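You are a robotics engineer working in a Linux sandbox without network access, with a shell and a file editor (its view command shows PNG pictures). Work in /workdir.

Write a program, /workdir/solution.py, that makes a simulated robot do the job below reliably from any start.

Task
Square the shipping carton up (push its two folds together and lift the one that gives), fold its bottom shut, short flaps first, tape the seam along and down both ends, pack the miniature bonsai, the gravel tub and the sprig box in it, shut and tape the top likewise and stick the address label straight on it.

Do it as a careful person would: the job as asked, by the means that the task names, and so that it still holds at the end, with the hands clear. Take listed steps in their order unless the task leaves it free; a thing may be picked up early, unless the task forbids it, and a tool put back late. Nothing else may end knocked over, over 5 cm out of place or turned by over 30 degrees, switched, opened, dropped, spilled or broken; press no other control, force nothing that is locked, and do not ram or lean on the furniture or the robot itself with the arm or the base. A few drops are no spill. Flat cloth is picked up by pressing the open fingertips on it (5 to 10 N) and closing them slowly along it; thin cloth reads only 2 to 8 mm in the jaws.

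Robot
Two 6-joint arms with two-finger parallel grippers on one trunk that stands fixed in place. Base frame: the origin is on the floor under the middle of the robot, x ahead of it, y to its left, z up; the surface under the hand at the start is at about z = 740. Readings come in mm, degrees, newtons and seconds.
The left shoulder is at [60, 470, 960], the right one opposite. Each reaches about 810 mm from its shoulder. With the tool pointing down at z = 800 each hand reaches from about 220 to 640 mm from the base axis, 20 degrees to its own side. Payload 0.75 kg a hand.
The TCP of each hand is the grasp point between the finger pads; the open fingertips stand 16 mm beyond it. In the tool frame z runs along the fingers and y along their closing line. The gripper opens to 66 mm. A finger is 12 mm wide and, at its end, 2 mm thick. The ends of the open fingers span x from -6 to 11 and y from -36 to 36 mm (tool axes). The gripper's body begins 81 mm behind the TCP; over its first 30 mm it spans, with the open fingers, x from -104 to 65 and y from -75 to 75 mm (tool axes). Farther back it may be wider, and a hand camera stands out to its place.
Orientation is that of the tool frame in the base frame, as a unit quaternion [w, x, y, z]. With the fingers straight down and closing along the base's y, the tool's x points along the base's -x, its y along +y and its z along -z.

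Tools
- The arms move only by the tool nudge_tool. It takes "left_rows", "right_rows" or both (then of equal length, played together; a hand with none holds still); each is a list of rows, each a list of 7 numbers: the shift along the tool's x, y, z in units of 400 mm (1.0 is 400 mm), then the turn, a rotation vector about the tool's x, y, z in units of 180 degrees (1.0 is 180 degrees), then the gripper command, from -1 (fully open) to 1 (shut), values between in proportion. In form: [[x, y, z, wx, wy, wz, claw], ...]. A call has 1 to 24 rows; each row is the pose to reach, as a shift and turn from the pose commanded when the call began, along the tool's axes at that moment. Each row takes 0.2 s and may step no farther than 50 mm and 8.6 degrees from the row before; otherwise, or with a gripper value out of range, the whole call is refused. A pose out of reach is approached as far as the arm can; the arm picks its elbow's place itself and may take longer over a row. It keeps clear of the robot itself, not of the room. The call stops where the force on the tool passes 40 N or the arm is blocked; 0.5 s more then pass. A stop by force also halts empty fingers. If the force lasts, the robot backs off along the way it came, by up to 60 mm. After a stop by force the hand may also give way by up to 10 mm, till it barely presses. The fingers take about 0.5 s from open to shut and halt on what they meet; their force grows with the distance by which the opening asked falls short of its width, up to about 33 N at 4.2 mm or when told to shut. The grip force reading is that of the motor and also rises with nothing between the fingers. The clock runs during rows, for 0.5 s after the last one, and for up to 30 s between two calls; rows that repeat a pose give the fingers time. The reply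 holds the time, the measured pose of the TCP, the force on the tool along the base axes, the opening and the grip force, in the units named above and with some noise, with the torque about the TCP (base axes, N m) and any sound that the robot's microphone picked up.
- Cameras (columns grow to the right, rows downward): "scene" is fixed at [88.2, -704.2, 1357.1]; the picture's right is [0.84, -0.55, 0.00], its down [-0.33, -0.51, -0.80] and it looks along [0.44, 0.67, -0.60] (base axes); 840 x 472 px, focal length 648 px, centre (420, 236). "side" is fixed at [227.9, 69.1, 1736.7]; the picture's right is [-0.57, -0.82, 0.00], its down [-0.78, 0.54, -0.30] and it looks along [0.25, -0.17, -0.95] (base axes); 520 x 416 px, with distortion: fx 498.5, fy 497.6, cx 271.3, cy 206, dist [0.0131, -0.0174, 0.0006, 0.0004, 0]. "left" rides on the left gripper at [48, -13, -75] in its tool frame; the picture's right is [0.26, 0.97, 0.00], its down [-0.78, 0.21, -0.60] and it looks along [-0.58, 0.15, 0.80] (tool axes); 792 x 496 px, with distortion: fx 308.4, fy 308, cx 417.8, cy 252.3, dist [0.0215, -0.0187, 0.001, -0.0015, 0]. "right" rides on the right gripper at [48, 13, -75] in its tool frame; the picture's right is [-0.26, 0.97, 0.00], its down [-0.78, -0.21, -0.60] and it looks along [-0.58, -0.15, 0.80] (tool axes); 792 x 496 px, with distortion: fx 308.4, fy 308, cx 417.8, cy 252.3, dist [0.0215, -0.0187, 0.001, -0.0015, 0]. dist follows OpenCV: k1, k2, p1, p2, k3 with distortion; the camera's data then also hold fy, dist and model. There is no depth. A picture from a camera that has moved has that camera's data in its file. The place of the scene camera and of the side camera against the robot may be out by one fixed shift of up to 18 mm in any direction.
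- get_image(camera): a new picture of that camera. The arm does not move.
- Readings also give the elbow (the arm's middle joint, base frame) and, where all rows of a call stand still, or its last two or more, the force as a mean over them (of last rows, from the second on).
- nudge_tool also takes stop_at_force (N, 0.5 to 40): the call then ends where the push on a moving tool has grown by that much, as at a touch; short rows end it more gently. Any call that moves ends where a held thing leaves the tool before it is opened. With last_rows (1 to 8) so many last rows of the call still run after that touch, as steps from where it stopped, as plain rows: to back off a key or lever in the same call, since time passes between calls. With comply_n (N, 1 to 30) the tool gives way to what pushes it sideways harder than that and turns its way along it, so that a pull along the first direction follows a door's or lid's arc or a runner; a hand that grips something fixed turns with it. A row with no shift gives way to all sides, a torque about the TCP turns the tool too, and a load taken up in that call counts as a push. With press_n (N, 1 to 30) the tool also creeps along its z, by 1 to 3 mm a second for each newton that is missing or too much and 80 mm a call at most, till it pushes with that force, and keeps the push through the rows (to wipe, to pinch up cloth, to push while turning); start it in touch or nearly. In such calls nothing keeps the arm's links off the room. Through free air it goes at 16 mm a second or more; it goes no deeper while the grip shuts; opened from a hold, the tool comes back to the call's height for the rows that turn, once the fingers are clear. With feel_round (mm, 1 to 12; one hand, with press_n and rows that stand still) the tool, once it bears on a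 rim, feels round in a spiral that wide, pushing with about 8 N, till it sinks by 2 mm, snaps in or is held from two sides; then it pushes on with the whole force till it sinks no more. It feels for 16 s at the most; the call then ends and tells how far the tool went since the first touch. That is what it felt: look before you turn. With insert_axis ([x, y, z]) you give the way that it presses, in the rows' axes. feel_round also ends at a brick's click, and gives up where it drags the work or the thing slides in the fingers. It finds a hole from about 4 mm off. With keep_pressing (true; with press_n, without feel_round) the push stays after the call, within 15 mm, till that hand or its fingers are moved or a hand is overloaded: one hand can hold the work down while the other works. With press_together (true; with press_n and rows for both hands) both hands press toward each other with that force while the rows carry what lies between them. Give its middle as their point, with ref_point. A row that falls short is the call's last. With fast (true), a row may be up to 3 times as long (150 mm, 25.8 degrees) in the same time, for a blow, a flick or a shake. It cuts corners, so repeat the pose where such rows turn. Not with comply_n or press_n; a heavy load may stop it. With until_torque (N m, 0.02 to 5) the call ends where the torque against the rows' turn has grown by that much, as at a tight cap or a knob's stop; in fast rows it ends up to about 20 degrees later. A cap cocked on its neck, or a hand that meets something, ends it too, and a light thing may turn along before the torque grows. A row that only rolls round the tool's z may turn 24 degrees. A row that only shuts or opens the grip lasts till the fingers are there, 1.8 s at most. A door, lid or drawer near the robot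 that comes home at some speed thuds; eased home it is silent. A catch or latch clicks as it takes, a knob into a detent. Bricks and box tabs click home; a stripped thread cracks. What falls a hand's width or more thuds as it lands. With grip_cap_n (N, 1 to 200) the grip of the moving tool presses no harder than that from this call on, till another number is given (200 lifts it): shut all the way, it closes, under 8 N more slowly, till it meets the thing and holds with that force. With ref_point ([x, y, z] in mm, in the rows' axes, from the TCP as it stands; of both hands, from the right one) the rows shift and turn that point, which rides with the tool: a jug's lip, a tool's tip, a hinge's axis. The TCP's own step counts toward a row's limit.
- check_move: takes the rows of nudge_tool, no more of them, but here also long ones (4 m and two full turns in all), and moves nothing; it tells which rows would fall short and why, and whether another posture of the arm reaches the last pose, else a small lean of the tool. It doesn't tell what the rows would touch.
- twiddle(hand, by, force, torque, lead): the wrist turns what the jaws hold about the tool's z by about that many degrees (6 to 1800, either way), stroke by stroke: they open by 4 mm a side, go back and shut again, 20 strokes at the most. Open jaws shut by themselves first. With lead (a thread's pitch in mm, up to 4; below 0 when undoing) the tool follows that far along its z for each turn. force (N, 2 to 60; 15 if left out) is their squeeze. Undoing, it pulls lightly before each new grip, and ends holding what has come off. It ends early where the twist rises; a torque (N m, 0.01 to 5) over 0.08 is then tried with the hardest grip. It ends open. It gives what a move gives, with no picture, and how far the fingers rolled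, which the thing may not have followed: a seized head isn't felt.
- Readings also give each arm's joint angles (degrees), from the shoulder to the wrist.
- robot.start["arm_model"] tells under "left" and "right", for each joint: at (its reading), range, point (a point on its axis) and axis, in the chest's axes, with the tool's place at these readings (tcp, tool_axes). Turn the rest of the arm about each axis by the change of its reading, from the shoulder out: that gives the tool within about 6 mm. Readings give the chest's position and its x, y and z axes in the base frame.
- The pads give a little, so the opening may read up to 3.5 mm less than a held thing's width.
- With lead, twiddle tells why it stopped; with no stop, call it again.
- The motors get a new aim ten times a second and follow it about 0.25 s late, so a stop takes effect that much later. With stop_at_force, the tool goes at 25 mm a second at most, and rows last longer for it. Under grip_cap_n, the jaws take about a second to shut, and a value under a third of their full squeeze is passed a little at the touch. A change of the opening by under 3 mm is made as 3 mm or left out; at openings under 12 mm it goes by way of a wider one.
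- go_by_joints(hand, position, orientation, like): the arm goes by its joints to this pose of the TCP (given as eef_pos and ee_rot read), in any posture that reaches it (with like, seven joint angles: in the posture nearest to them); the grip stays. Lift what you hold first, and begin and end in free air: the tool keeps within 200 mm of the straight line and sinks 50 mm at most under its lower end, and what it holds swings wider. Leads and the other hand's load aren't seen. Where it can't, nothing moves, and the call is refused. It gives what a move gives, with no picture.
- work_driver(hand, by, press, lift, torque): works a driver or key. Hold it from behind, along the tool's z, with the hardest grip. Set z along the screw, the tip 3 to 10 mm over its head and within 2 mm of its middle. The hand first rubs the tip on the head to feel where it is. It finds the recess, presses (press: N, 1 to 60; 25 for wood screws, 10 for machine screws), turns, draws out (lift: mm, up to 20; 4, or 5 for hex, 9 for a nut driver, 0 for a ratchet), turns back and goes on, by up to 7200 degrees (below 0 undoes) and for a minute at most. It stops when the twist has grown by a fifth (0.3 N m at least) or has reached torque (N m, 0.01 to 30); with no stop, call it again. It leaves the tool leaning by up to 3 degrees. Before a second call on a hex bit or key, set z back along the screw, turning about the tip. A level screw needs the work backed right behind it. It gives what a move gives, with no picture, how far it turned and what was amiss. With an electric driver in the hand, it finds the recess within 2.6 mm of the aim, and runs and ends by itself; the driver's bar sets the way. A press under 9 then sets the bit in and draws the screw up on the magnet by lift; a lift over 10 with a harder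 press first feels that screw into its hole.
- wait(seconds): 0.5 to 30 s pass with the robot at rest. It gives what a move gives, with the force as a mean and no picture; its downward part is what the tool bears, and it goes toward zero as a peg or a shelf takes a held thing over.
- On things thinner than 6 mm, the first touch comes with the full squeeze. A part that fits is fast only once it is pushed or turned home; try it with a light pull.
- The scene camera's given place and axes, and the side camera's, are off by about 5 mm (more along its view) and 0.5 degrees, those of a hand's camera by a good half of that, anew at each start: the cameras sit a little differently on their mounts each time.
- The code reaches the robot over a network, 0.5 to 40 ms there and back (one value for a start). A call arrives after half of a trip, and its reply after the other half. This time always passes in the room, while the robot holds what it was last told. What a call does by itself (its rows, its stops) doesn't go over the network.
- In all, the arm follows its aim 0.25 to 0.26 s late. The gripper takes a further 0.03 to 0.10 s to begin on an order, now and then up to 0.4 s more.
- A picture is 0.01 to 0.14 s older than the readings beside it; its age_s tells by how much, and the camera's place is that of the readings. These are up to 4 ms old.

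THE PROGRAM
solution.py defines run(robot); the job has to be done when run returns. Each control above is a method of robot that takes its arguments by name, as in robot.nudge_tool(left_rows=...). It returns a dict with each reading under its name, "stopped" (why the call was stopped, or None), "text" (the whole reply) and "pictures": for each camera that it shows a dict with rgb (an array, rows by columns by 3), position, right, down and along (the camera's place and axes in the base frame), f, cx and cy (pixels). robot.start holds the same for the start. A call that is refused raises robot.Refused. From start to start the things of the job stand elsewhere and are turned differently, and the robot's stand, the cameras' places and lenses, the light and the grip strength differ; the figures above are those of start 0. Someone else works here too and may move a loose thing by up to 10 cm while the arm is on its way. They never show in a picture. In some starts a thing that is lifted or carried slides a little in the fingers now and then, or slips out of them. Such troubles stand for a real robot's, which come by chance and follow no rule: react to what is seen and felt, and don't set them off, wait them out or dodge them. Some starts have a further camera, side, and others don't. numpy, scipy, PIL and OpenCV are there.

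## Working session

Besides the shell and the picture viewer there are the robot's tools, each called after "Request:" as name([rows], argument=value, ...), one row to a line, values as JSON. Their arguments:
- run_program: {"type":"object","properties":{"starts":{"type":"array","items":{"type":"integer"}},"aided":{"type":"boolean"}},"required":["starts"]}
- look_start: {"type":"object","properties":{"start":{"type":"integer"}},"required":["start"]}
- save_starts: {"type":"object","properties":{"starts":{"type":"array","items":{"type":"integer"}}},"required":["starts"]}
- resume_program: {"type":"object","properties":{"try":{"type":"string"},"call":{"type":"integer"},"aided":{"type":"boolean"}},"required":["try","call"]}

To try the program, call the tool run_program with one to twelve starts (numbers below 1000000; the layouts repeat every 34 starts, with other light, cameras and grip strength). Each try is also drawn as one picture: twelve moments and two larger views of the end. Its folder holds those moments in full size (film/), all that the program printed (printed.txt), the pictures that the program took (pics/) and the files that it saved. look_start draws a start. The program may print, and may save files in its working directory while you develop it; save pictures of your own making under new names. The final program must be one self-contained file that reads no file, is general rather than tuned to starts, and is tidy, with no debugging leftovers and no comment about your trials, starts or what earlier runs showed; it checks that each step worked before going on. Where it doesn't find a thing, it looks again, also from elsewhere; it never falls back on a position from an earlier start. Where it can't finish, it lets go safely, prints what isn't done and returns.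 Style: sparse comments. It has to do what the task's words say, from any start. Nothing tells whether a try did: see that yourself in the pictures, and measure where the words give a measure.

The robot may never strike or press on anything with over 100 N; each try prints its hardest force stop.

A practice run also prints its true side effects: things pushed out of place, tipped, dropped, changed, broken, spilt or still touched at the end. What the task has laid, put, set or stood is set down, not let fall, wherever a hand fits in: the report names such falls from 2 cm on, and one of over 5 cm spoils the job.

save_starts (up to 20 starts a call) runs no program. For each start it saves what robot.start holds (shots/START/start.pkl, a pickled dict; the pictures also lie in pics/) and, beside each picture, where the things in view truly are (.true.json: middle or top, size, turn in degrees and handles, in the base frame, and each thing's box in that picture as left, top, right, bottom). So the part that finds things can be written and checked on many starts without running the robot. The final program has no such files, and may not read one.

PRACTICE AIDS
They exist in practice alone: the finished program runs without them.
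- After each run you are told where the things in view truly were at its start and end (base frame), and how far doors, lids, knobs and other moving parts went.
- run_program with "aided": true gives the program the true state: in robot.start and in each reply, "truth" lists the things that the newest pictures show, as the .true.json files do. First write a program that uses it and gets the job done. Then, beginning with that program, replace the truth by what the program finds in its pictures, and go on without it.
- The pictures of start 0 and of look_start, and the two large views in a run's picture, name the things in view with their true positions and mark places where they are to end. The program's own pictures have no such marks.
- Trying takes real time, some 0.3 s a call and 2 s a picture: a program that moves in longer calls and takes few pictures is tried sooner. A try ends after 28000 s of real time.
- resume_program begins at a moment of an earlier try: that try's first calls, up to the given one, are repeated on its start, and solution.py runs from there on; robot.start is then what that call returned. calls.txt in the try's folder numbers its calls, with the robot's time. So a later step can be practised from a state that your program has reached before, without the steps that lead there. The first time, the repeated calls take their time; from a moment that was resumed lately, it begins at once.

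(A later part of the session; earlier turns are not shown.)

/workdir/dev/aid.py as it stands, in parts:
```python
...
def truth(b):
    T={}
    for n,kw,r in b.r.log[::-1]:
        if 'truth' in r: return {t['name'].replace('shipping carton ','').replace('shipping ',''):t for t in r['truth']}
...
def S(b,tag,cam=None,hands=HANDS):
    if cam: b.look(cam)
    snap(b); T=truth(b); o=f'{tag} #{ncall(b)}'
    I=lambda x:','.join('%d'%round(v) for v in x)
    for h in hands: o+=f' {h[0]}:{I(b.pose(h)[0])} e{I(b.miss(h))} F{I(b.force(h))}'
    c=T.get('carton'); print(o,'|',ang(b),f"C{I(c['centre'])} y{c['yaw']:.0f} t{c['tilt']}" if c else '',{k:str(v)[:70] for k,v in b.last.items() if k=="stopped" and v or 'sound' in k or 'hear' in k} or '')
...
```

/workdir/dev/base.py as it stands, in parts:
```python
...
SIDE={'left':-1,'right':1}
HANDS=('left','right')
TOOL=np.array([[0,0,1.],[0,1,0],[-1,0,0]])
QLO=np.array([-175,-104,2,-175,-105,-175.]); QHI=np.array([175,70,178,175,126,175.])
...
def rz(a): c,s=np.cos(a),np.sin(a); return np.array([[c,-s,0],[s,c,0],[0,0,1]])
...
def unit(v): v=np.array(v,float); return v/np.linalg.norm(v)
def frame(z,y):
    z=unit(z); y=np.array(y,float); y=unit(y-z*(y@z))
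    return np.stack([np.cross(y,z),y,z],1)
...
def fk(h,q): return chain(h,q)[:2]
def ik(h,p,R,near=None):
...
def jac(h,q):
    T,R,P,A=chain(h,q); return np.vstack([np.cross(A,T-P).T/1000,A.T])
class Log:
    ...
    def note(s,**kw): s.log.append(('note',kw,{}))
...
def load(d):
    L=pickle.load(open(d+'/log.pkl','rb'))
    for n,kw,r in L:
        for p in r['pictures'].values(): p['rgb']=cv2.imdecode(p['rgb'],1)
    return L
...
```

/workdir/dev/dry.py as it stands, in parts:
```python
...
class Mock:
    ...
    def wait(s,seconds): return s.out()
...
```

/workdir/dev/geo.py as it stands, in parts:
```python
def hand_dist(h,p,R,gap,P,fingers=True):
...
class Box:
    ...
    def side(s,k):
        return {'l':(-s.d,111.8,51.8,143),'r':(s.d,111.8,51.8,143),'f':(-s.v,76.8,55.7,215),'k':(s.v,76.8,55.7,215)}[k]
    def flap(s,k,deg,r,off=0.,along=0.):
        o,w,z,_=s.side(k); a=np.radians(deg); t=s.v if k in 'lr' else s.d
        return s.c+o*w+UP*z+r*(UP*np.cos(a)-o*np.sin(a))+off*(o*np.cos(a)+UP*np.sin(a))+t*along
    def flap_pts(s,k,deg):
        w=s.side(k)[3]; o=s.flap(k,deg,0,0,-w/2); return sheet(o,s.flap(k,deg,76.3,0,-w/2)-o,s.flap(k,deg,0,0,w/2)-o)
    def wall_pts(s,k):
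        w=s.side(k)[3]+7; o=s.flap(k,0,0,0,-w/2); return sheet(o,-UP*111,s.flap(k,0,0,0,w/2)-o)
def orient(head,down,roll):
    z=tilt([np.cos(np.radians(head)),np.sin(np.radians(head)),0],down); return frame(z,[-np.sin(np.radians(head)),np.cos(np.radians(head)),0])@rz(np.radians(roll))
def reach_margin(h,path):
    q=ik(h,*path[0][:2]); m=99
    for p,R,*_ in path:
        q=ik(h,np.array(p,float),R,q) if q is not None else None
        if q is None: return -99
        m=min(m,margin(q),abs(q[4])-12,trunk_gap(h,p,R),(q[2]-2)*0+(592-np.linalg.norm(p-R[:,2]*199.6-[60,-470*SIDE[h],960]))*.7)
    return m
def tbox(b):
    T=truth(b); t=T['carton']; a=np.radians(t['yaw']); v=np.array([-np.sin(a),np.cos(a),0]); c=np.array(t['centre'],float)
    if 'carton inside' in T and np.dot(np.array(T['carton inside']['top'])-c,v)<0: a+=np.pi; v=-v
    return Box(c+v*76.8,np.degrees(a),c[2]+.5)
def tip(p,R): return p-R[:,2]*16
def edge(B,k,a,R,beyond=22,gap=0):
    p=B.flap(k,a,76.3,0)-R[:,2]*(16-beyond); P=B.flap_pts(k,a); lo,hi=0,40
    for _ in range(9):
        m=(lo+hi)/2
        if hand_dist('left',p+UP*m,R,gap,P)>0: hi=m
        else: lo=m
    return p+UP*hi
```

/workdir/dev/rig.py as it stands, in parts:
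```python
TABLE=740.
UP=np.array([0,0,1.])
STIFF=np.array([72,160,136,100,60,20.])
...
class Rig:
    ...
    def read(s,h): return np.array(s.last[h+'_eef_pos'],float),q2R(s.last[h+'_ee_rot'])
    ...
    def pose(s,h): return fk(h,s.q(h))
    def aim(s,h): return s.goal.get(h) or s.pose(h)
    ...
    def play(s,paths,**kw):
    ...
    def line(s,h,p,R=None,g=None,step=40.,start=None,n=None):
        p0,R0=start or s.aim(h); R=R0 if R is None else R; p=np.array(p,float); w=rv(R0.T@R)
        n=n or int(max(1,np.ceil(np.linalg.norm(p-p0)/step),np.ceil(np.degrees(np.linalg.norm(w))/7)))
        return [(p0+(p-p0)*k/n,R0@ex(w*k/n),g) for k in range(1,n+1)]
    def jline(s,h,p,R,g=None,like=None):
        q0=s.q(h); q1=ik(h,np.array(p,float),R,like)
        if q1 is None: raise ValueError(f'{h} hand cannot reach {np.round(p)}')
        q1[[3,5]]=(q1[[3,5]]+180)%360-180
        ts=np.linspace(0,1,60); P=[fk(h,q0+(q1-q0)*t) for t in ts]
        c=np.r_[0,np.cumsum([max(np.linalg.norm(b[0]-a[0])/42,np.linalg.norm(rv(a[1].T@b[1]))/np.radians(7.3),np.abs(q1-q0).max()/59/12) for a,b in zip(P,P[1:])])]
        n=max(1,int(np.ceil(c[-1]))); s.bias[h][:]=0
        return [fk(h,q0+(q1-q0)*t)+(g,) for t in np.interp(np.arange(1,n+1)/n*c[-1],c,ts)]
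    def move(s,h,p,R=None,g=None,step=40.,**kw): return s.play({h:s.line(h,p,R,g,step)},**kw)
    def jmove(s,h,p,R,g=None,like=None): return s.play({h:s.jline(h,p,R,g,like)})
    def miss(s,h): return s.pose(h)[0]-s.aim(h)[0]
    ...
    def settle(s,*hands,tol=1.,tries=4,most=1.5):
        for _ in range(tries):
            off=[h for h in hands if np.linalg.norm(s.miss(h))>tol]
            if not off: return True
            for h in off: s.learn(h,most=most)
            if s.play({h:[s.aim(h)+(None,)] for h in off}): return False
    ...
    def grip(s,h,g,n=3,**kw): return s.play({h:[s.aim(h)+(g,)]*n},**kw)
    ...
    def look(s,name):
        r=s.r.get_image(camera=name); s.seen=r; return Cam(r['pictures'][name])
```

View /workdir/tmp/m.png

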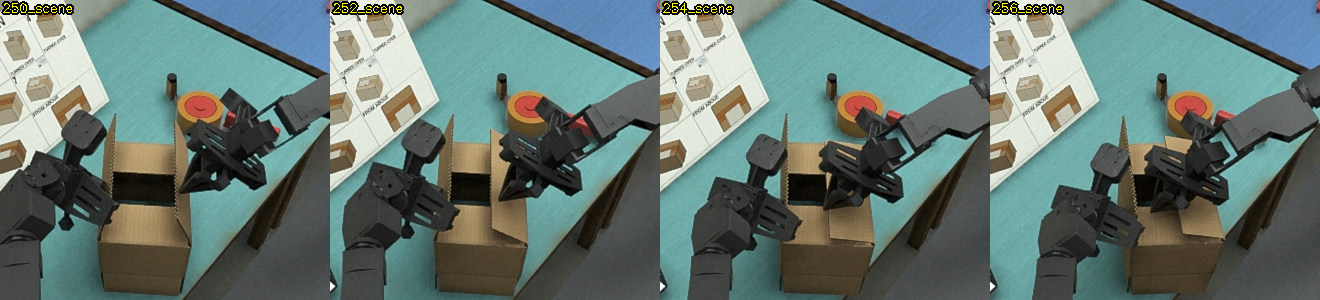

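```bash
cd /workdir; python3 - <<'E'
s=open('/workdir/dev/geo.py').read()
s=s[:s.index('def edge(')]+'''def edge(B,k,a,R,beyond=22,along=0.,gap=0):
    o=B.side(k)[0]; f=unit(R[:,2]*[1,1,0]); p=B.flap(k,a,76.3,0,along)+f*beyond-R[:,2]*16; P=B.flap_pts(k,a,3); P=P[np.linalg.norm(P-p,axis=1)<60]; lo,hi=-30,40
    for z in np.arange(40,-30,-.5):
        if hand_dist('left',p+UP*z,R,gap,P)<1.75: return p+UP*z
'''
s=s.replace("def flap_pts(s,k,deg):","def flap_pts(s,k,deg,n=9.):").replace("s.flap(k,deg,0,0,w/2)-o)","s.flap(k,deg,0,0,w/2)-o,n)")
open('/workdir/dev/geo.py','w').write(s)
E
cat > tmp/pl1.py <<'E'
import sys; 
for f in('base','rig','aid','geo'): exec(open(f'/workdir/dev/{f}.py').read())
import itertools
for c,hd in(((387,-82),-53),):
  B=Box(c,hd,871.5); print('box',c,hd)
  for h,k,heads,al0 in(('left','k',(-75,-60,-45),-40),('right','f',(60,75,90,105,120),10)):
    al=(0,30,50,70,90); res=[]
    for head,roll,t1 in itertools.product(heads,range(-180,180,90),(42,50)):
        P=[]
        for a in al: R=orient(hd+head,np.interp(a,[0,45,90],[0,14,t1]),roll); P.append((edge(B,k,a,R,np.interp(a,[0,45,90],[24,14,-14]),al0),R))
        m=reach_margin(h,P)
        if m<3: continue
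        cl=min(hand_dist(h,p,R,0,np.vstack([B.flap_pts(w,a) for w in 'fk']+[B.wall_pts(w) for w in 'lrfk']),False) for a,(p,R) in zip(al,P))
        res.append((min(m,cl*1.5),head,t1,roll,m,cl))
    res.sort(reverse=True); print(h,k); print(np.array(res[:6]))
E
python3 tmp/pl1.py
```

```text
box (387, -82) -53
left k
[[  28.9  -45.    50.  -180.    34.8   19.3]
 [  28.9  -45.    42.  -180.    34.8   19.3]
 [  25.8  -60.    50.     0.    25.8   21.3]
 [  25.8  -60.    50.  -180.    25.8   33.3]
 [  25.8  -60.    42.     0.    25.8   19.8]
 [  25.8  -60.    42.  -180.    25.8   33.3]]
right f
[[  30.8   60.    50.  -180.    36.4   20.6]
 [  30.8   60.    42.  -180.    35.5   20.6]
 [  29.7   60.    50.     0.    35.3   19.8]
 [  27.3   60.    42.     0.    35.3   18.2]
 [  22.3   60.    50.   -90.    36.1   14.9]
 [  21.2   75.    50.     0.    21.2   30.9]]
```

```bash
cd /workdir && cat > dev/x_long.py <<'E'
def main(b):
    b.look('scene'); B=tbox(b); B.c+=B.d*3; K={'left':'k','right':'f'}
    def lg(h,a,dz=-6):
        R=orient(B.head+(-55 if h=='left' else 65),np.interp(a,[0,45,90],[0,14,44]),180)
        return edge(B,K[h],a,R,np.interp(a,[0,45,90],[24,14,-14]),-42 if h=='left' else 10)+UP*dz,R,0
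    b.play({h:b.line(h,b.aim(h)[0]+UP*80+B.d*30*SIDE[h]) for h in HANDS})
    b.play({h:b.jline(h,*lg(h,0,50)) for h in HANDS})
    b.play({h:b.line(h,*lg(h,0,6)) for h in HANDS}); b.settle(*HANDS); S(b,'set','scene')
    for a0,a1 in((0,15),(15,35),(35,55),(55,72),(72,90)):
        for h in HANDS: b.push[h]=-B.side(K[h])[0]*2*np.cos(np.radians(a1))-UP*1.5
        b.play({h:[lg(h,a) for a in np.linspace(a0,a1,5)] for h in HANDS}); S(b,f'a{a1}','scene')
    b.wait(4)
    for h in HANDS: b.push[h]=np.zeros(3)
    b.play({h:[lg(h,a,8) for a in np.linspace(85,40,6)]+[lg(h,30,50)] for h in HANDS}); S(b,'rel','scene')
    G0=rz(np.radians(10)); be=np.radians(57); p=np.array([464,-456,769.])+G0@[-57,-17,0]; R=G0@frame([np.cos(be),0,-np.sin(be)],[0,1,0])
    b.move('right',b.aim('right')[0]-B.v*80); b.jmove('right',p+UP*110,R,66); B=tbox(b); B.c+=B.d*3; RL=orient(B.head-15,45,0)
    def hold(a,dz=0):
        e=B.flap('k',a,62,3,-62); w=(e-B.c)@B.v; return tip(e-B.v*w+UP*dz,RL),RL,min(66,2*w/np.cos(np.radians(15))-3)
    b.jmove('left',*hold(42,45)); b.move('left',*hold(42,4)); b.settle('left'); b.push['left']=-UP*7
    b.play({'left':[hold(a) for a in np.linspace(42,93,10)]}); S(b,'hold','scene'); b.look('left')
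    b.move('right',p+UP*35); b.settle('right'); b.move('right',p,step=12); b.settle('right'); b.grip('right',0,5); b.move('right',p+UP*220,step=20); S(b,'gun','scene')
    print(truth(b)['red tape gun'],b.pose('right'),b.last['right_opening'])
E
./mk dev/x_long.py 048 197
```

```text
87.2 rt0.1 rw87.4 C326,-124,871 y-53 t90 
gun #245 l:340,-9,899 e-7,11,-39 F2,-3,0 r:413,-482,993 e3,1,4 F2,1,-2 | kb-1.4 fb-1.3 ft0.4 lb87.1 lt-0.1 lw87.4 rb87.2 rt0.1 rw87.4 C326,-124,871 y-53 t90 
Traceback (most recent call last):
  File "/workdir/solution.py", line 224, in run
    try: main(b)
  File "/workdir/solution.py", line 335, in main
    print(truth(b)['red tape gun'],b.pose('right'),b.last['right_opening'])
KeyError: 'red tape gun'
```

Request:
resume_program(try="048_start7", call=197, aided=true)

```text
start 7: the program ran to its end; ended at 313 s after 42 calls; force stops 0; side effects: post carton back bottom is still touched; post gun is still touched; picture: runs/050_start7/film.png
truly, at the start (base frame, mm): shipping carton middle [450.0, -55.0, 742.0], turned -90.0 degrees; miniature bonsai middle [456.0, 315.0, 783.0], turned -162.0 degrees; shipping carton inside top [400.0, -55.0, 818.0], turned -90.0 degrees; gravel tub middle [312.0, 283.0, 771.0], turned 174.0 degrees; sprig box middle [315.0, 152.0, 757.0], turned -12.0 degrees; address label middle [555.0, 220.0, 815.0], turned -90.0 degrees; shipping carton front bottom flap middle [356.0, -55.0, 742.0], turned to 0.0 degrees (shut 90.0, open 0.0); shipping carton left bottom flap middle [360.0, -20.0, 748.0], turned to 0.0 degrees (shut 90.0, open 0.0); shipping carton back bottom flap middle [356.0, -205.0, 751.0], turned to 0.0 degrees (shut 90.0, open 0.0); shipping carton left wall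 middle [450.0, -20.0, 748.0], turned to 2.0 degrees (shut 90.0, open 0.0); shipping carton back wall middle [450.0, -205.0, 751.0], turned to 178.0 degrees (shut 90.0, open 0.0); label feeder middle [581.0, 220.0, 777.0], turned -90.0 degrees; shipping carton left top flap middle [540.0, -20.0, 748.0], turned to 0.0 degrees (shut 90.0, open 0.0); shipping carton front top flap middle [544.0, -55.0, 742.0], turned to 0.0 degrees (shut 90.0, open 0.0); shipping carton back top flap middle [544.0, -205.0, 751.0], turned to 0.0 degrees (shut 90.0, open 0.0); red tape gun middle [464.0, -456.0, 769.0], turned 10.0 degrees
truly, at the end (base frame, mm): shipping carton middle [388.0, -99.0, 870.0], turned -50.0 degrees; miniature bonsai middle [456.0, 315.0, 783.0], turned -162.0 degrees; shipping carton inside top [447.0, -51.0, 921.0], turned -50.0 degrees; gravel tub middle [312.0, 283.0, 771.0], turned 174.0 degrees; sprig box middle [266.0, 163.0, 757.0], turned -20.0 degrees; address label middle [555.0, 220.0, 815.0], turned -90.0 degrees; shipping carton left bottom flap middle [401.0, 3.0, 923.0], turned to 90.0 degrees (shut 90.0, open 0.0); shipping carton back bottom flap middle [481.0, -31.0, 927.0], turned to 90.3 degrees (shut 90.0, open 0.0); shipping carton left wall middle [378.0, 33.0, 871.0], turned to 87.4 degrees (shut 90.0, open 0.0); red tape gun middle [462.0, -458.0, 972.0], turned 10.0 degrees; shipping carton back wall middle [511.0, -6.0, 871.0], turned to 92.6 degrees (shut 90.0, open 0.0); shipping carton front bottom flap middle [365.0, -118.0, 950.0], turned to -50.3 degrees (shut 90.0, open 0.0); shipping carton right bottom flap middle [498.0, -109.0, 923.0], turned to 90.0 degrees (shut 90.0, open 0.0); shipping carton left top flap middle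 [379.0, 34.0, 781.0], turned to -0.1 degrees (shut 90.0, open 0.0); shipping carton back top flap middle [511.0, -6.0, 778.0], turned to 0.1 degrees (shut 90.0, open 0.0); shipping carton right wall middle [521.0, -139.0, 871.0], turned to 87.4 degrees (shut 90.0, open 0.0)
truly, parts that move: shipping carton front bottom flap turns from 90 (shut) to 0 (open) degrees: 0 at the start, -97 to 0 on the way, -50.3 at the end; shipping carton left bottom flap turns from 90 (shut) to 0 (open) degrees: 0 at the start, 0 to 90.4 on the way, 90 at the end; shipping carton back bottom flap turns from 90 (shut) to 0 (open) degrees: 0 at the start, -1.4 to 90.4 on the way, 90.3 at the end; shipping carton left wall turns from 90 (shut) to 0 (open) degrees: 2 at the start, 2 to 90 on the way, 87.4 at the end; shipping carton back wall turns from 90 (shut) to 0 (open) degrees: 178 at the start, 90 to 178 on the way, 92.6 at the end; shipping carton left top flap turns from 90 (shut) to 0 (open) degrees: 0 at the start, -0.1 to 0 on the way, -0.1 at the end; shipping carton front top flap turns from 90 (shut) to 0 (open) degrees: 0 at the start, 0 to 18.6 on the way, 7.4 at the end; shipping carton back top flap turns from 90 (shut) to 0 (open) degrees: 0 at the start, 0 to 1.7 on the way, 0.1 at the end
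```

```bash
cd /workdir && ./last | sed 's/ft[01].. //;s/lt-0.1 //;s/rt0.1 //'; ./mo scene 4 330 290,0,620,300 -8:
```

```text
/workdir/runs/050_start7
set #207 l:423,-8,1027 e1,0,-1 F0,0,2 r:342,-132,1038 e0,1,12 F2,2,24 | kb5.9 kt1.4 fb-12.7 lb86.9 lw88.1 rb86.9 rw88.1 C271,-166,852 y-53 t64 
a15 #209 l:401,-22,1002 e-7,-5,-8 F7,-5,-2 r:357,-121,1034 e3,0,24 F-2,-8,34 | kb9.8 kt1.4 fb-22.8 lb86.9 lw87.7 rb86.9 rw87.7 C278,-161,857 y-52 t68 
a35 #211 l:383,-31,989 e-7,-4,-7 F5,-4,-1 r:376,-107,1025 e6,1,29 F4,-7,33 | kb15.8 kt1.4 fb-38.7 ft12.1 lb86.9 lw87.8 rb87.2 rw87.8 C287,-154,862 y-52 t75 
a55 #213 l:371,-33,970 e-6,-2,-8 F0,0,-2 r:377,-101,978 e0,-2,1 F1,-3,15 | kb55.5 kt1.4 fb-88.8 ft16.0 lb87.0 lw89.3 rb87.8 rw89.3 C301,-143,866 y-51 t84 
a72 #215 l:369,-28,953 e-3,0,-7 F1,0,-3 r:373,-98,945 e-3,-4,-14 F0,-6,11 | kb86.2 kt1.4 fb-97.0 ft14.0 lb89.5 lw90.0 rb89.4 rw90.0 C301,-142,867 y-52 t84 
a90 #217 l:371,-25,941 e-1,-3,3 F-1,2,5 r:368,-92,934 e-1,2,-4 F0,-2,16 | kb90.3 kt1.5 fb-82.3 ft18.6 lb90.1 lw90.0 rb90.1 rw90.0 C303,-140,867 y-53 t88 
rel #220 l:394,-25,1053 e0,0,-3 F-1,0,-2 r:361,-110,1028 e-5,1,-28 F1,0,-3 | kb40.8 kt1.7 fb-50.3 ft7.5 lb86.6 lw88.7 rb87.4 rw88.7 C391,-97,872 y-52 t90 
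hold #228 l:418,10,947 e2,-1,8 F0,0,17 r:410,-482,879 e-1,0,0 F0,1,2 | kb90.3 kt0.1 fb-50.3 lb90.0 lw87.4 rb90.0 rw87.4 C388,-99,870 y-50 t90 
gun #239 l:418,9,946 e2,-2,8 F0,0,19 r:408,-481,982 e-3,2,-7 F1,0,-7 | kb90.3 kt0.1 fb-50.3 lb90.0 lw87.4 rb90.0 rw87.4 C388,-99,870 y-50 t90 
{'name': 'red tape gun', 'centre': [462.0, -458.0, 972.0], 'size': [307.0, 125.0, 58.0], 'yaw': 10.0, 'tilt': 10, 'foot_top_z': [917.0, 1027.0], 'handles': [[375.0, -491.0, 988.0]]} (array([ 408.3, -481. ,  981.6]), arra
       [-0.2,  1. ,  0.1],
       [-0.5,  0. , -0.9]])) 21.8
/workdir/runs/050_start7 8 (600, 1320, 3)
```

View /workdir/tmp/m.png

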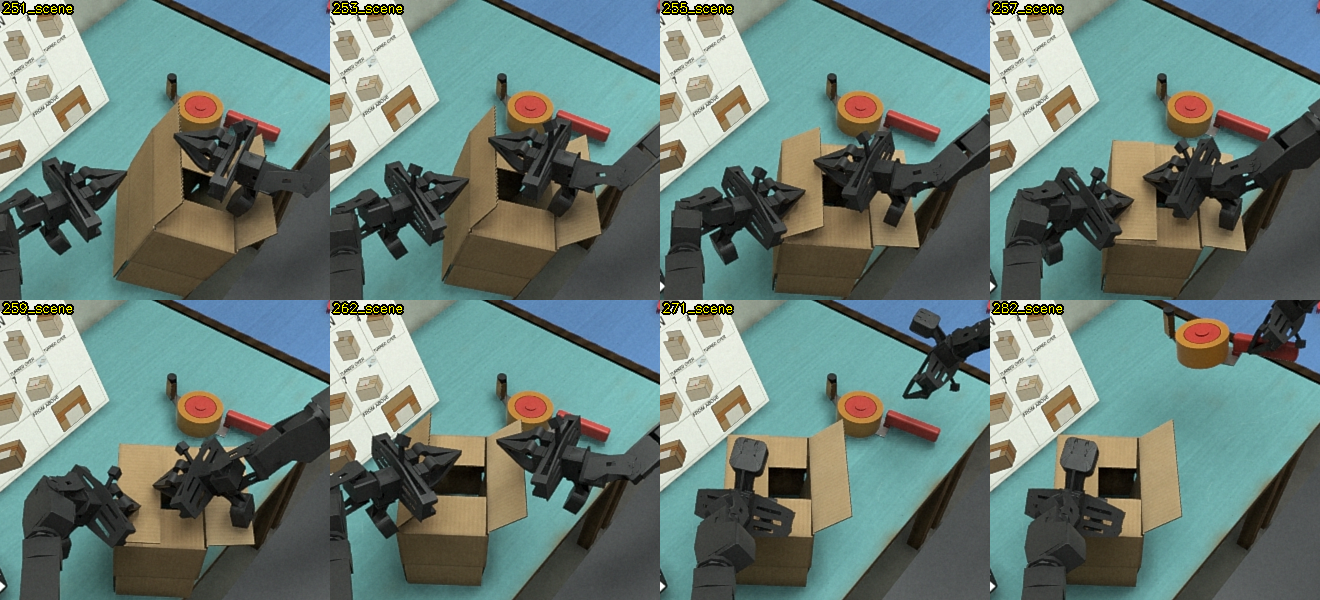

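```bash
cd /workdir; cat >> dev/geo.py <<'E'
def chains(h,Q):
    s=SIDE[h]; Q=np.radians(Q); E=lambda a,t:Rot.from_euler(a,t[:,None]).as_matrix()
    S=np.array([60,-470.*s,960]); R2=E('z',s*Q[:,0])@E('y',Q[:,1]); R3=R2@E('y',Q[:,2]-np.pi/2)
    elbow=S+R2@[60,0,300]; wrist=elbow+R3@[300,0,0]; R6=R3@E('x',s*Q[:,3])@E('y',Q[:,4])@E('x',s*Q[:,5])
    return S,elbow,wrist,wrist+R6@[199.6,0,0],R6@TOOL
def hand_balls(h,gap):
    g=gap/2; B=[(0,s*(g+y),z,r) for s in(-1,1) for y,z,r in((1,12,6),(4,0,11),(8,-18,17),(12,-40,24),(12,-62,26))]
    B+=[(x,y,-85,18) for x in(-17,17) for y in(-60,-30,0,30,60)]
    return np.array(B+[(-5,0,-115,42),(0,0,-160,42),(0,0,-200,45),(-90,0,-113,35),(-55,0,-110,25),(50,13*SIDE[h],-85,25)],float)
def arm_balls(h,Q,gap,load=None):
    S,E,W,T,R=chains(h,np.atleast_2d(Q)); B=hand_balls(h,gap)
    if load is not None: B=np.vstack([B,load])
    t=np.linspace(0,.85,5)[None,:,None]
    P=np.concatenate([T[:,None]+B[:,:3]@R.transpose(0,2,1),E[:,None]+(W-E)[:,None]*t,S+(E-S)[:,None]*t[:,2:]],1)
    return P,np.r_[B[:,3],[40]*5,[50]*3]
def block(c,head,size): return np.array(c,float),rz(np.radians(head)),np.array(size,float)/2
def clearance(b,h,Q,gap=None):
    P,r=arm_balls(h,Q,b.gap[h] if gap is None else gap,b.load.get(h)); o='left' if h=='right' else 'right'
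    D=[P[...,2]-TABLE,np.maximum(P[...,0]-174,P[...,2]-846)+8]
    for c,R,half in b.things.values():
        e=np.abs((P-c)@R)-half; D.append(np.linalg.norm(np.maximum(e,0),axis=-1)+np.minimum(e.max(-1),0))
    O,ro=arm_balls(o,b.q(o),b.gap[o],b.load.get(o))
    D.append((np.sqrt(np.maximum((P*P).sum(-1)[...,None]-2*P@O[0].T+(O[0]*O[0]).sum(-1),0))-ro).min(-1)-10)
    return (np.min(D,0)-r).min(1)
WEIGHT=np.array([8,8,6,3,4,1.5])
def route(b,h,qa,qb,gap=None,room=25.):
    ca,cb=clearance(b,h,np.array([qa,qb]),gap); span=lambda u,v:np.linalg.norm((u-v)*WEIGHT,axis=-1); rng=np.random.default_rng(1)
    def free(u,v):
        Q=np.linspace(u,v,int(span(u,v)/22)+2)
        need=np.minimum(room,np.minimum(ca-3+.1*span(Q,qa),cb-3+.1*span(Q,qb)))
        return (clearance(b,h,Q,gap)>=need).all()
    if free(qa,qb): return [qa,qb]
    lo=np.maximum(QLO+8,[-60,-80,22,-170,16,-170]); hi=QHI-8; trees=[[[qa]],[[qb]]]
    for k in range(1500):
        q=np.clip(qa+(qb-qa)*rng.choice([0,1,rng.random()])+rng.normal(size=6)*[8,12,12,20,15,20]*rng.uniform(.3,1.5+k/200),lo,hi); found=[]
        for T in trees:
            near=min(T,key=lambda w:span(w[-1],q))
            if free(near[-1],q): T.append(near+[q]); found.append(near)
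        if len(found)==2: break
    else: raise ValueError(f'no free way for the {h} hand')
    way=found[0]+[q]+found[1][::-1]
    for _ in range(25):
        if len(way)<3: break
        i,j=sorted(rng.choice(len(way)-1,2,replace=False)); u,v=(way[n]+(way[n+1]-way[n])*rng.random() for n in(i,j))
        if free(u,v): way=way[:i+1]+[u,v]+way[j+1:]
    return way
def travel(b,h,p,R,g=None):
    qb=ik(h,np.array(p,float),R)
    if qb is None: raise ValueError(f'{h} hand cannot reach {np.round(p)}')
    way=route(b,h,b.q(h),qb,max(b.gap[h],g or 0)); Q=np.vstack([np.linspace(u,v,30) for u,v in zip(way,way[1:])]); T,A=chains(h,Q)[3:]
    turn=Rot.from_matrix(A[:-1].transpose(0,2,1)@A[1:]).magnitude()
    c=np.r_[0,np.cumsum(np.max([np.linalg.norm(np.diff(T,axis=0),axis=1)/40,np.degrees(turn)/7.2,np.abs(np.diff(Q,axis=0)).max(1)/11],0)+1e-9)]
    n=int(np.ceil(c[-1])); t=np.arange(1,n+1)/n*c[-1]; b.bias[h][:]=0; b.push[h]=np.zeros(3)
    return b.play({h:[fk(h,q)+(g,) for q in np.stack([np.interp(t,c,x) for x in Q.T],1)]})
def world(b,B=None,top=132,gun=True):
    b.things={'card':block((720,-100,870),0,(200,900,270)),'feeder':block((581,220,777),-90,(120,118,76))}
    if not hasattr(b,'load'): b.load={}
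    if gun: b.things['gun']=block((464,-456,769),10,(307,125,58))
    if B: b.things['box']=block((*B.c[:2],(TABLE+B.c[2]+top)/2),B.head,(228,158,B.c[2]+top-TABLE))
E
python3 - <<'E'
s=open('/workdir/dev/x_long.py').read()
s=s.replace("    b.play({h:b.jline(h,*lg(h,0,50)) for h in HANDS})\n","    world(b,B)\n    for h in HANDS: travel(b,h,*lg(h,0,30))\n")
s=s.replace("b.move('right',b.aim('right')[0]-B.v*80); b.jmove('right',p+UP*110,R,66); B=tbox(b); B.c+=B.d*3;","B=tbox(b); B.c+=B.d*3; world(b,B,115); travel(b,'right',p+UP*90,R,66);")
s=s.replace("b.jmove('left',*hold(42,45))","travel(b,'left',*hold(42,35))").replace("-UP*7","-UP*5").replace("linspace(42,93,10)","linspace(42,91,10)").replace("radians(57)","radians(53)")
s=s.replace("print(truth(b)['red tape gun'],b.pose('right'),b.last['right_opening'])","print(truth(b).get('red tape gun'),b.last['right_opening'])")
open('/workdir/dev/x_long.py','w').write(s)
E
time ./mk dev/x_long.py 048 197
```

```text
dry ok, calls 48
real	0m2.236s
user	0m2.237s
sys	0m0.126s
```

Request:
resume_program(try="048_start7", call=197, aided=true)

```text
start 7: the program ran to its end; ended at 314 s after 37 calls; force stops 0; side effects: post carton left bottom is still touched; post gun is still touched; post carton back bottom is still touched; post carton front bottom is still touched; picture: runs/051_start7/film.png
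truly, at the start (base frame, mm): shipping carton middle [450.0, -55.0, 742.0], turned -90.0 degrees; miniature bonsai middle [456.0, 315.0, 783.0], turned -162.0 degrees; shipping carton inside top [400.0, -55.0, 818.0], turned -90.0 degrees; gravel tub middle [312.0, 283.0, 771.0], turned 174.0 degrees; sprig box middle [315.0, 152.0, 757.0], turned -12.0 degrees; address label middle [555.0, 220.0, 815.0], turned -90.0 degrees; shipping carton front bottom flap middle [356.0, -55.0, 742.0], turned to 0.0 degrees (shut 90.0, open 0.0); shipping carton left bottom flap middle [360.0, -20.0, 748.0], turned to 0.0 degrees (shut 90.0, open 0.0); shipping carton back bottom flap middle [356.0, -205.0, 751.0], turned to 0.0 degrees (shut 90.0, open 0.0); shipping carton left wall middle [450.0, -20.0, 748.0], turned to 2.0 degrees (shut 90.0, open 0.0); shipping carton back wall middle [450.0, -205.0, 751.0], turned to 178.0 degrees (shut 90.0, open 0.0); label feeder middle [581.0, 220.0, 777.0], turned -90.0 degrees; shipping carton left top flap middle [540.0, -20.0, 748.0], turned to 0.0 degrees (shut 90.0, open 0.0); shipping carton front top flap middle [544.0, -55.0, 742.0], turned to 0.0 degrees (shut 90.0, open 0.0); shipping carton back top flap middle [544.0, -205.0, 751.0], turned to 0.0 degrees (shut 90.0, open 0.0); red tape gun middle [464.0, -456.0, 769.0], turned 10.0 degrees
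truly, at the end (base frame, mm): shipping carton middle [347.0, -98.0, 871.0], turned -46.0 degrees; miniature bonsai middle [456.0, 315.0, 783.0], turned -162.0 degrees; shipping carton inside top [403.0, -45.0, 921.0], turned -46.0 degrees; gravel tub middle [312.0, 283.0, 771.0], turned 174.0 degrees; sprig box middle [266.0, 163.0, 757.0], turned -20.0 degrees; address label middle [555.0, 220.0, 815.0], turned -90.0 degrees; shipping carton left bottom flap middle [353.0, 5.0, 919.0], turned to 96.6 degrees (shut 90.0, open 0.0); shipping carton front bottom flap middle [358.0, -88.0, 962.0], turned to 22.3 degrees (shut 90.0, open 0.0); shipping carton left wall middle [328.0, 34.0, 871.0], turned to 87.6 degrees (shut 90.0, open 0.0); shipping carton back bottom flap middle [435.0, -23.0, 927.0], turned to 90.4 degrees (shut 90.0, open 0.0); red tape gun middle [458.0, -456.0, 953.0], turned 10.0 degrees; shipping carton back wall middle [462.0, 3.0, 871.0], turned to 92.4 degrees (shut 90.0, open 0.0); shipping carton right bottom flap middle [457.0, -100.0, 922.0], turned to 92.1 degrees (shut 90.0, open 0.0); shipping carton left top flap middle [328.0, 34.0, 782.0], turned to -0.1 degrees (shut 90.0, open 0.0); shipping carton front top flap middle [348.0, -98.0, 778.0], turned to 1.5 degrees (shut 90.0, open 0.0); shipping carton right wall middle [482.0, -128.0, 871.0], turned to 87.6 degrees (shut 90.0, open 0.0)
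truly, parts that move: shipping carton front bottom flap turns from 90 (shut) to 0 (open) degrees: 0 at the start, -1.3 to 59.8 on the way, 22.3 at the end; shipping carton left bottom flap turns from 90 (shut) to 0 (open) degrees: 0 at the start, 0 to 96.6 on the way, 96.6 at the end; shipping carton back bottom flap turns from 90 (shut) to 0 (open) degrees: 0 at the start, -1.4 to 90.4 on the way, 90.4 at the end; shipping carton left wall turns from 90 (shut) to 0 (open) degrees: 2 at the start, 2 to 92.3 on the way, 87.6 at the end; shipping carton back wall turns from 90 (shut) to 0 (open) degrees: 178 at the start, 87.7 to 178 on the way, 92.4 at the end; shipping carton left top flap turns from 90 (shut) to 0 (open) degrees: 0 at the start, -0.1 to 0 on the way, -0.1 at the end; shipping carton front top flap turns from 90 (shut) to 0 (open) degrees: 0 at the start, -1.4 to 4.9 on the way, 1.5 at the end; shipping carton back top flap turns from 90 (shut) to 0 (open) degrees: 0 at the start, 0 to 1.6 on the way, 1.6 at the end
```

```bash
cd /workdir && ./last | sed 's/ft[01].. //;s/lt-0.1 //;s/rt0.1 //'; ./mo scene 4 330 290,0,620,300 -7::2
```

```text
/workdir/runs/051_start7
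set #204 l:423,-9,1028 e0,-1,0 F1,-1,1 r:341,-133,1026 e0,-1,0 F1,1,1 | kb-1.4 kt1.5 fb-1.3 lb87.1 lw87.4 rb87.2 rw87.4 C326,-124,871 y-53 t90 
a15 #206 l:410,-16,1019 e2,1,10 F6,-2,6 r:356,-122,1010 e2,-1,1 F-2,-4,4 | kb8.7 kt0.7 fb9.2 lb87.3 lw87.6 rb87.3 rw87.6 C325,-124,872 y-52 t90 
a35 #208 l:394,-26,1012 e4,2,15 F6,-3,8 r:372,-110,1004 e2,-2,8 F-2,-5,7 | kb23.5 kt0.9 fb22.4 lb87.5 lw87.9 rb87.6 rw87.9 C327,-123,872 y-51 t90 
a55 #210 l:373,-37,994 e-4,-6,16 F1,-4,6 r:383,-100,994 e6,-2,16 F1,-2,8 | kb42.3 kt0.8 fb34.4 lb87.1 lw89.1 rb87.1 rw89.1 C326,-122,871 y-51 t90 
a72 #212 l:356,-43,983 e-16,-15,23 F-2,-5,8 r:388,-95,975 e12,-1,17 F6,0,10 | kb50.3 fb52.7 ft4.9 lb88.3 lw91.5 rb88.4 rt0.2 rw91.5 C315,-125,871 y-54 t90 
a90 #214 l:353,-44,974 e-19,-21,35 F-6,-3,19 r:388,-93,967 e19,0,29 F6,0,19 | kb58.3 fb59.7 ft3.7 lb88.9 lw92.3 rb88.9 rt0.2 rw92.3 C312,-123,871 y-56 t90 
rel #217 l:394,-24,1051 e0,1,-5 F0,0,-2 r:366,-111,1056 e0,0,0 F0,0,-2 | kb31.9 kt1.6 fb32.7 ft-0.1 lb87.1 lw89.8 rb87.2 rw89.8 C316,-117,871 y-57 t90 
hold #227 l:344,-12,939 e-1,3,-1 F-2,3,22 r:409,-481,857 e-2,2,-2 F-1,0,0 | kb90.4 fb22.3 lb96.5 lw87.7 rb90.1 rw87.7 C347,-98,871 y-46 t90 
gun #234 l:344,-12,939 e-1,3,-2 F-3,3,24 r:405,-480,979 e-6,3,-10 F1,0,-7 | kb90.4 fb22.3 lb96.6 lw87.6 rb92.1 rw87.6 C347,-98,871 y-46 t90 
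{'name': 'red tape gun', 'centre': [458.0, -456.0, 953.0], 'size': [307.0, 125.0, 58.0], 'yaw': 10.0, 'tilt': 27, 'foot_top_z': [857.0, 1049.0], 'handles': [[379.0, -488.0, 994.0]]} 21.8
/workdir/runs/051_start7 4 (300, 1320, 3)
```

View /workdir/tmp/m.png

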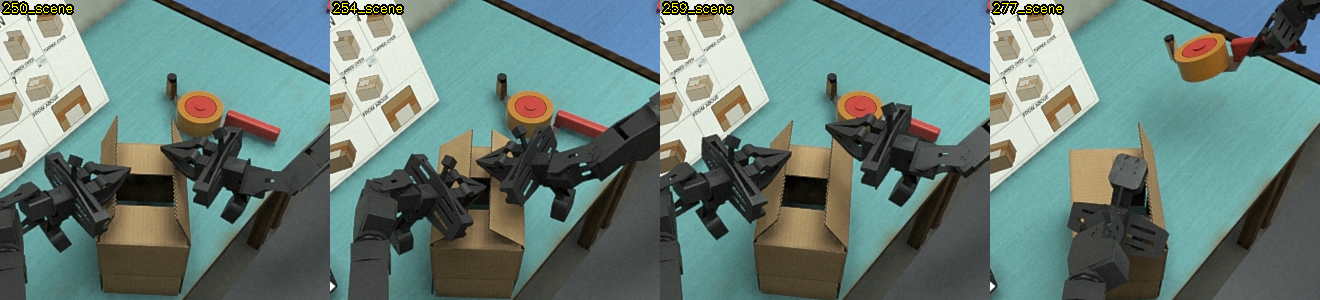

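```bash
cd /workdir; cat >> dev/geo.py <<'E'
def comply(b,h): J=jac(h,b.q(h))[:3]; return 1000*J@(J/STIFF).T
def follow(b,paths,most=10.,per=2,gain=.75,note=None):
    n=max(len(v) for v in paths.values())
    for i in range(0,n,per):
        why=b.play({h:v[i:i+per] or v[-1:] for h,v in paths.items()})
        if why: return why
        for h in paths:
            F=b.push[h]-gain*np.linalg.solve(comply(b,h)+.25*np.eye(3),b.miss(h)); b.push[h]=F*min(1,most/np.linalg.norm(F))
        if note: note(i)
E
python3 - <<'E'
s=open('/workdir/dev/x_long.py').read()
s=s.replace("dz=-6","dz=0").replace("np.interp(a,[0,45,90],[0,14,44])","np.interp(a,[0,35,60,90],[0,8,22,42])").replace("np.interp(a,[0,45,90],[24,14,-14])","np.interp(a,[0,35,60,90],[22,14,-6,-14])")
i=s.index("    for a0,a1 in"); j=s.index("    b.wait(4)")
s=s[:i]+"""    for h in HANDS: b.push[h]=-UP*5
    for a0,a1 in((0,20),(20,40),(40,60),(60,75),(75,90)):
        follow(b,{h:[lg(h,a) for a in np.linspace(a0,a1,5)[1:]] for h in HANDS},12); S(b,f'a{a1}','scene'); print(b.push['left'],b.push['right'])
"""+s[j:]
s=s.replace("b.wait(4)","b.wait(20)").replace("[-57,-17,0]","[-46,-17,2]").replace("radians(53)","radians(56)").replace("R,66); RL","R,50); RL")
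s=s.replace("b.push['left']=-UP*5\n    b.play({'left':[hold(a) for a in np.linspace(42,91,10)]})","S(b,'over','left'); b.push['left']=-UP*2\n    follow(b,{'left':[hold(a) for a in np.linspace(42,90,10)]},12); print(b.push)")
s=s.replace("def hold(a,dz=0):\n        e=B.flap('k',a,62,3,-62)","def hold(a,dz=0):\n        e=B.flap('k',a,64,4,-62)")
open('/workdir/dev/x_long.py','w').write(s)
E
./mk dev/x_long.py 048 197
```

```text
dry ok, calls 58
```

Request:
resume_program(try="048_start7", call=197, aided=true)

```text
start 7: the program ran to its end; ended at 331 s after 45 calls; force stops 0; side effects: post carton back bottom is still touched; post carton front bottom is still touched; post gun is still touched; picture: runs/052_start7/film.png
truly, at the start (base frame, mm): shipping carton middle [450.0, -55.0, 742.0], turned -90.0 degrees; miniature bonsai middle [456.0, 315.0, 783.0], turned -162.0 degrees; shipping carton inside top [400.0, -55.0, 818.0], turned -90.0 degrees; gravel tub middle [312.0, 283.0, 771.0], turned 174.0 degrees; sprig box middle [315.0, 152.0, 757.0], turned -12.0 degrees; address label middle [555.0, 220.0, 815.0], turned -90.0 degrees; shipping carton front bottom flap middle [356.0, -55.0, 742.0], turned to 0.0 degrees (shut 90.0, open 0.0); shipping carton left bottom flap middle [360.0, -20.0, 748.0], turned to 0.0 degrees (shut 90.0, open 0.0); shipping carton back bottom flap middle [356.0, -205.0, 751.0], turned to 0.0 degrees (shut 90.0, open 0.0); shipping carton left wall middle [450.0, -20.0, 748.0], turned to 2.0 degrees (shut 90.0, open 0.0); shipping carton back wall middle [450.0, -205.0, 751.0], turned to 178.0 degrees (shut 90.0, open 0.0); label feeder middle [581.0, 220.0, 777.0], turned -90.0 degrees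; shipping carton left top flap middle [540.0, -20.0, 748.0], turned to 0.0 degrees (shut 90.0, open 0.0); shipping carton front top flap middle [544.0, -55.0, 742.0], turned to 0.0 degrees (shut 90.0, open 0.0); shipping carton back top flap middle [544.0, -205.0, 751.0], turned to 0.0 degrees (shut 90.0, open 0.0); red tape gun middle [464.0, -456.0, 769.0], turned 10.0 degrees
truly, at the end (base frame, mm): shipping carton middle [284.0, -79.0, 871.0], turned -91.0 degrees; miniature bonsai middle [456.0, 315.0, 783.0], turned -162.0 degrees; shipping carton inside top [361.0, -80.0, 921.0], turned -91.0 degrees; gravel tub middle [312.0, 283.0, 771.0], turned 174.0 degrees; sprig box middle [266.0, 163.0, 757.0], turned -20.0 degrees; address label middle [555.0, 220.0, 815.0], turned -90.0 degrees; shipping carton left bottom flap middle [364.0, -4.0, 923.0], turned to 90.0 degrees (shut 90.0, open 0.0); shipping carton back bottom flap middle [399.0, -75.0, 927.0], turned to 90.3 degrees (shut 90.0, open 0.0); shipping carton front bottom flap middle [322.0, -80.0, 927.0], turned to 90.3 degrees (shut 90.0, open 0.0); red tape gun middle [463.0, -459.0, 973.0], turned 10.0 degrees; shipping carton left wall middle [363.0, 35.0, 871.0], turned to 92.4 degrees (shut 90.0, open 0.0); shipping carton back wall middle [438.0, -75.0, 871.0], turned to 87.6 degrees (shut 90.0, open 0.0); shipping carton right bottom flap middle [358.0, -151.0, 923.0], turned to 90.0 degrees (shut 90.0, open 0.0); shipping carton left top flap middle [363.0, 35.0, 782.0], turned to -0.1 degrees (shut 90.0, open 0.0); shipping carton right wall middle [359.0, -189.0, 871.0], turned to 92.4 degrees (shut 90.0, open 0.0); shipping carton back top flap middle [436.0, -75.0, 778.0], turned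 to 2.2 degrees (shut 90.0, open 0.0)
truly, parts that move: shipping carton front bottom flap turns from 90 (shut) to 0 (open) degrees: 0 at the start, -1.3 to 90.3 on the way, 90.3 at the end; shipping carton left bottom flap turns from 90 (shut) to 0 (open) degrees: 0 at the start, 0 to 90 on the way, 90 at the end; shipping carton back bottom flap turns from 90 (shut) to 0 (open) degrees: 0 at the start, -1.4 to 90.3 on the way, 90.3 at the end; shipping carton left wall turns from 90 (shut) to 0 (open) degrees: 2 at the start, 2 to 92.5 on the way, 92.4 at the end; shipping carton back wall turns from 90 (shut) to 0 (open) degrees: 178 at the start, 87.5 to 178 on the way, 87.6 at the end; shipping carton left top flap turns from 90 (shut) to 0 (open) degrees: 0 at the start, -0.1 to 0 on the way, -0.1 at the end; shipping carton front top flap turns from 90 (shut) to 0 (open) degrees: 0 at the start, -4.1 to 12.6 on the way, 1.6 at the end; shipping carton back top flap turns from 90 (shut) to 0 (open) degrees: 0 at the start, -7.4 to 6.3 on the way, 2.2 at the end
```

```bash
cd /workdir && ./last | sed 's/ft[01].. //;s/lt-0.1 //;s/rt0.1 //'
```

```text
/workdir/runs/052_start7
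set #204 l:424,-7,1027 e0,0,1 F1,-1,1 r:339,-133,1025 e0,0,-1 F1,1,1 | kb-1.4 kt1.5 fb-1.3 lb87.1 lw87.4 rb87.2 rw87.4 C326,-124,871 y-53 t90 
a20 #207 l:411,-14,1017 e7,3,4 F8,-3,8 r:355,-120,1010 e-2,-2,-2 F-2,-6,4 | kb10.2 kt1.5 fb10.4 lb87.4 lw87.6 rb87.4 rw87.6 C325,-124,872 y-53 t90 
[-2.9  0.9 -6.2] [ 2.   2.3 -2.9]
a40 #210 l:377,-30,990 e-11,-6,-8 F4,-5,6 r:370,-107,1005 e3,-1,8 F-1,-3,6 | kb49.0 kt6.0 fb18.4 ft-3.9 lb87.9 lw87.5 rb88.7 rw87.5 C331,-116,871 y-52 t90 
[-1.7  2.3 -5.7] [ 1.   1.7 -5.3]
a60 #213 l:362,-30,982 e-17,-10,7 F-1,-7,9 r:377,-102,987 e11,-3,13 F9,-2,17 | kb52.5 kt-4.9 fb42.2 ft7.5 lb87.6 lw88.6 rb88.1 rw88.6 C315,-126,871 y-54 t90 
[ 0.9  5.3 -6.9] [ -4.8   0.  -11. ]
a75 #216 l:368,-23,950 e-5,0,-9 F-8,-3,7 r:367,-93,957 e-3,2,-3 F6,-1,13 | kb81.6 kt-0.4 fb69.7 lb89.5 lw92.4 rb89.1 rw92.4 C285,-79,871 y-92 t90 
[ 5.5  7.3 -6.1] [-6.8 -1.7 -8.6]
a90 #219 l:409,1,942 e36,22,-1 F-4,3,8 r:358,-90,936 e-11,4,-8 F1,-1,11 | kb90.3 kt-2.1 fb86.3 ft7.6 lb90.0 lw92.4 rb90.0 rw92.4 C276,-79,871 y-91 t90 
[ 1.2  3.7 -4.3] [-4.  -2.4 -7.1]
rel #222 l:393,-24,1054 e-2,-2,-3 F-1,1,-2 r:364,-112,1054 e0,0,-2 F1,1,-2 | kb53.3 kt0.4 fb50.7 lb88.8 lw92.4 rb88.7 rw92.4 C280,-79,871 y-91 t90 
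over #230 l:361,-10,993 e0,0,0 F4,-4,0 r:418,-481,860 e-3,0,-1 F0,1,2 | kb53.3 kt0.4 fb50.7 lb88.8 lw92.4 rb88.7 rw92.4 C280,-79,871 y-91 t90 
{'left': array([ 1.2, -0.7, -5.9]), 'right': array([0., 0., 0.])}
hold #236 l:361,-12,947 e0,-1,5 F0,0,11 r:418,-481,860 e-4,0,-1 F0,0,1 | kb90.3 kt2.1 fb90.3 lb90.0 lw92.4 rb90.0 rw92.4 C284,-79,871 y-91 t90 
gun #242 l:361,-12,947 e0,-1,5 F-1,0,11 r:418,-480,982 e-3,1,-9 F1,0,-7 | kb90.3 kt2.2 fb90.3 lb90.0 lw92.4 rb90.0 rw92.4 C284,-79,871 y-91 t90 
{'name': 'red tape gun', 'centre': [463.0, -459.0, 973.0], 'size': [307.0, 125.0, 58.0], 'yaw': 10.0, 'tilt': 9, 'foot_top_z': [919.0, 1027.0], 'handles': [[375.0, -492.0, 988.0]]} 21.8
```

```bash
cd /workdir; python3 - <<'E'
s=open('/workdir/dev/geo.py').read()
s=s.replace("            F=b.push[h]-gain*np.linalg.solve(comply(b,h)+.25*np.eye(3),b.miss(h)); b.push[h]=F*min(1,most/np.linalg.norm(F))","            b.push[h][2]=np.clip(b.push[h][2]-gain*b.miss(h)[2]/(comply(b,h)[2,2]+.25),-most,0)")
open('/workdir/dev/geo.py','w').write(s)
s=open('/workdir/dev/x_long.py').read()
s=s.replace("np.interp(a,[0,35,60,90],[0,8,22,42])","np.interp(a,[0,35,60,90],[0,8,24,42])").replace("np.interp(a,[0,35,60,90],[22,14,-6,-14])","np.interp(a,[0,35,65,90],[22,18,12,-16])").replace("-42 if h=='left' else 10","-25 if h=='left' else 5")
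i=s.index("    for h in HANDS: b.push[h]=-UP*5"); j=s.index("    b.wait(20)")
s=s[:i]+"""    for h in HANDS: b.push[h]=-UP*6-B.side(K[h])[0]*2.5
    for a0,a1,hs in((0,18,HANDS),(18,36,HANDS),(36,64,['left']),(64,90,['left']),(36,64,['right']),(64,90,['right'])):
        if a0>30:
            for h in HANDS: b.push[h][:2]=0
        follow(b,{h:[lg(h,a) for a in np.linspace(a0,a1,7)[1:]] for h in hs},15); S(b,f'a{a1}','scene'); print(b.push['left'],b.push['right'])
"""+s[j:]
open('/workdir/dev/x_long.py','w').write(s)
E
./mk dev/x_long.py 048 197
```

```text
dry ok, calls 67
```

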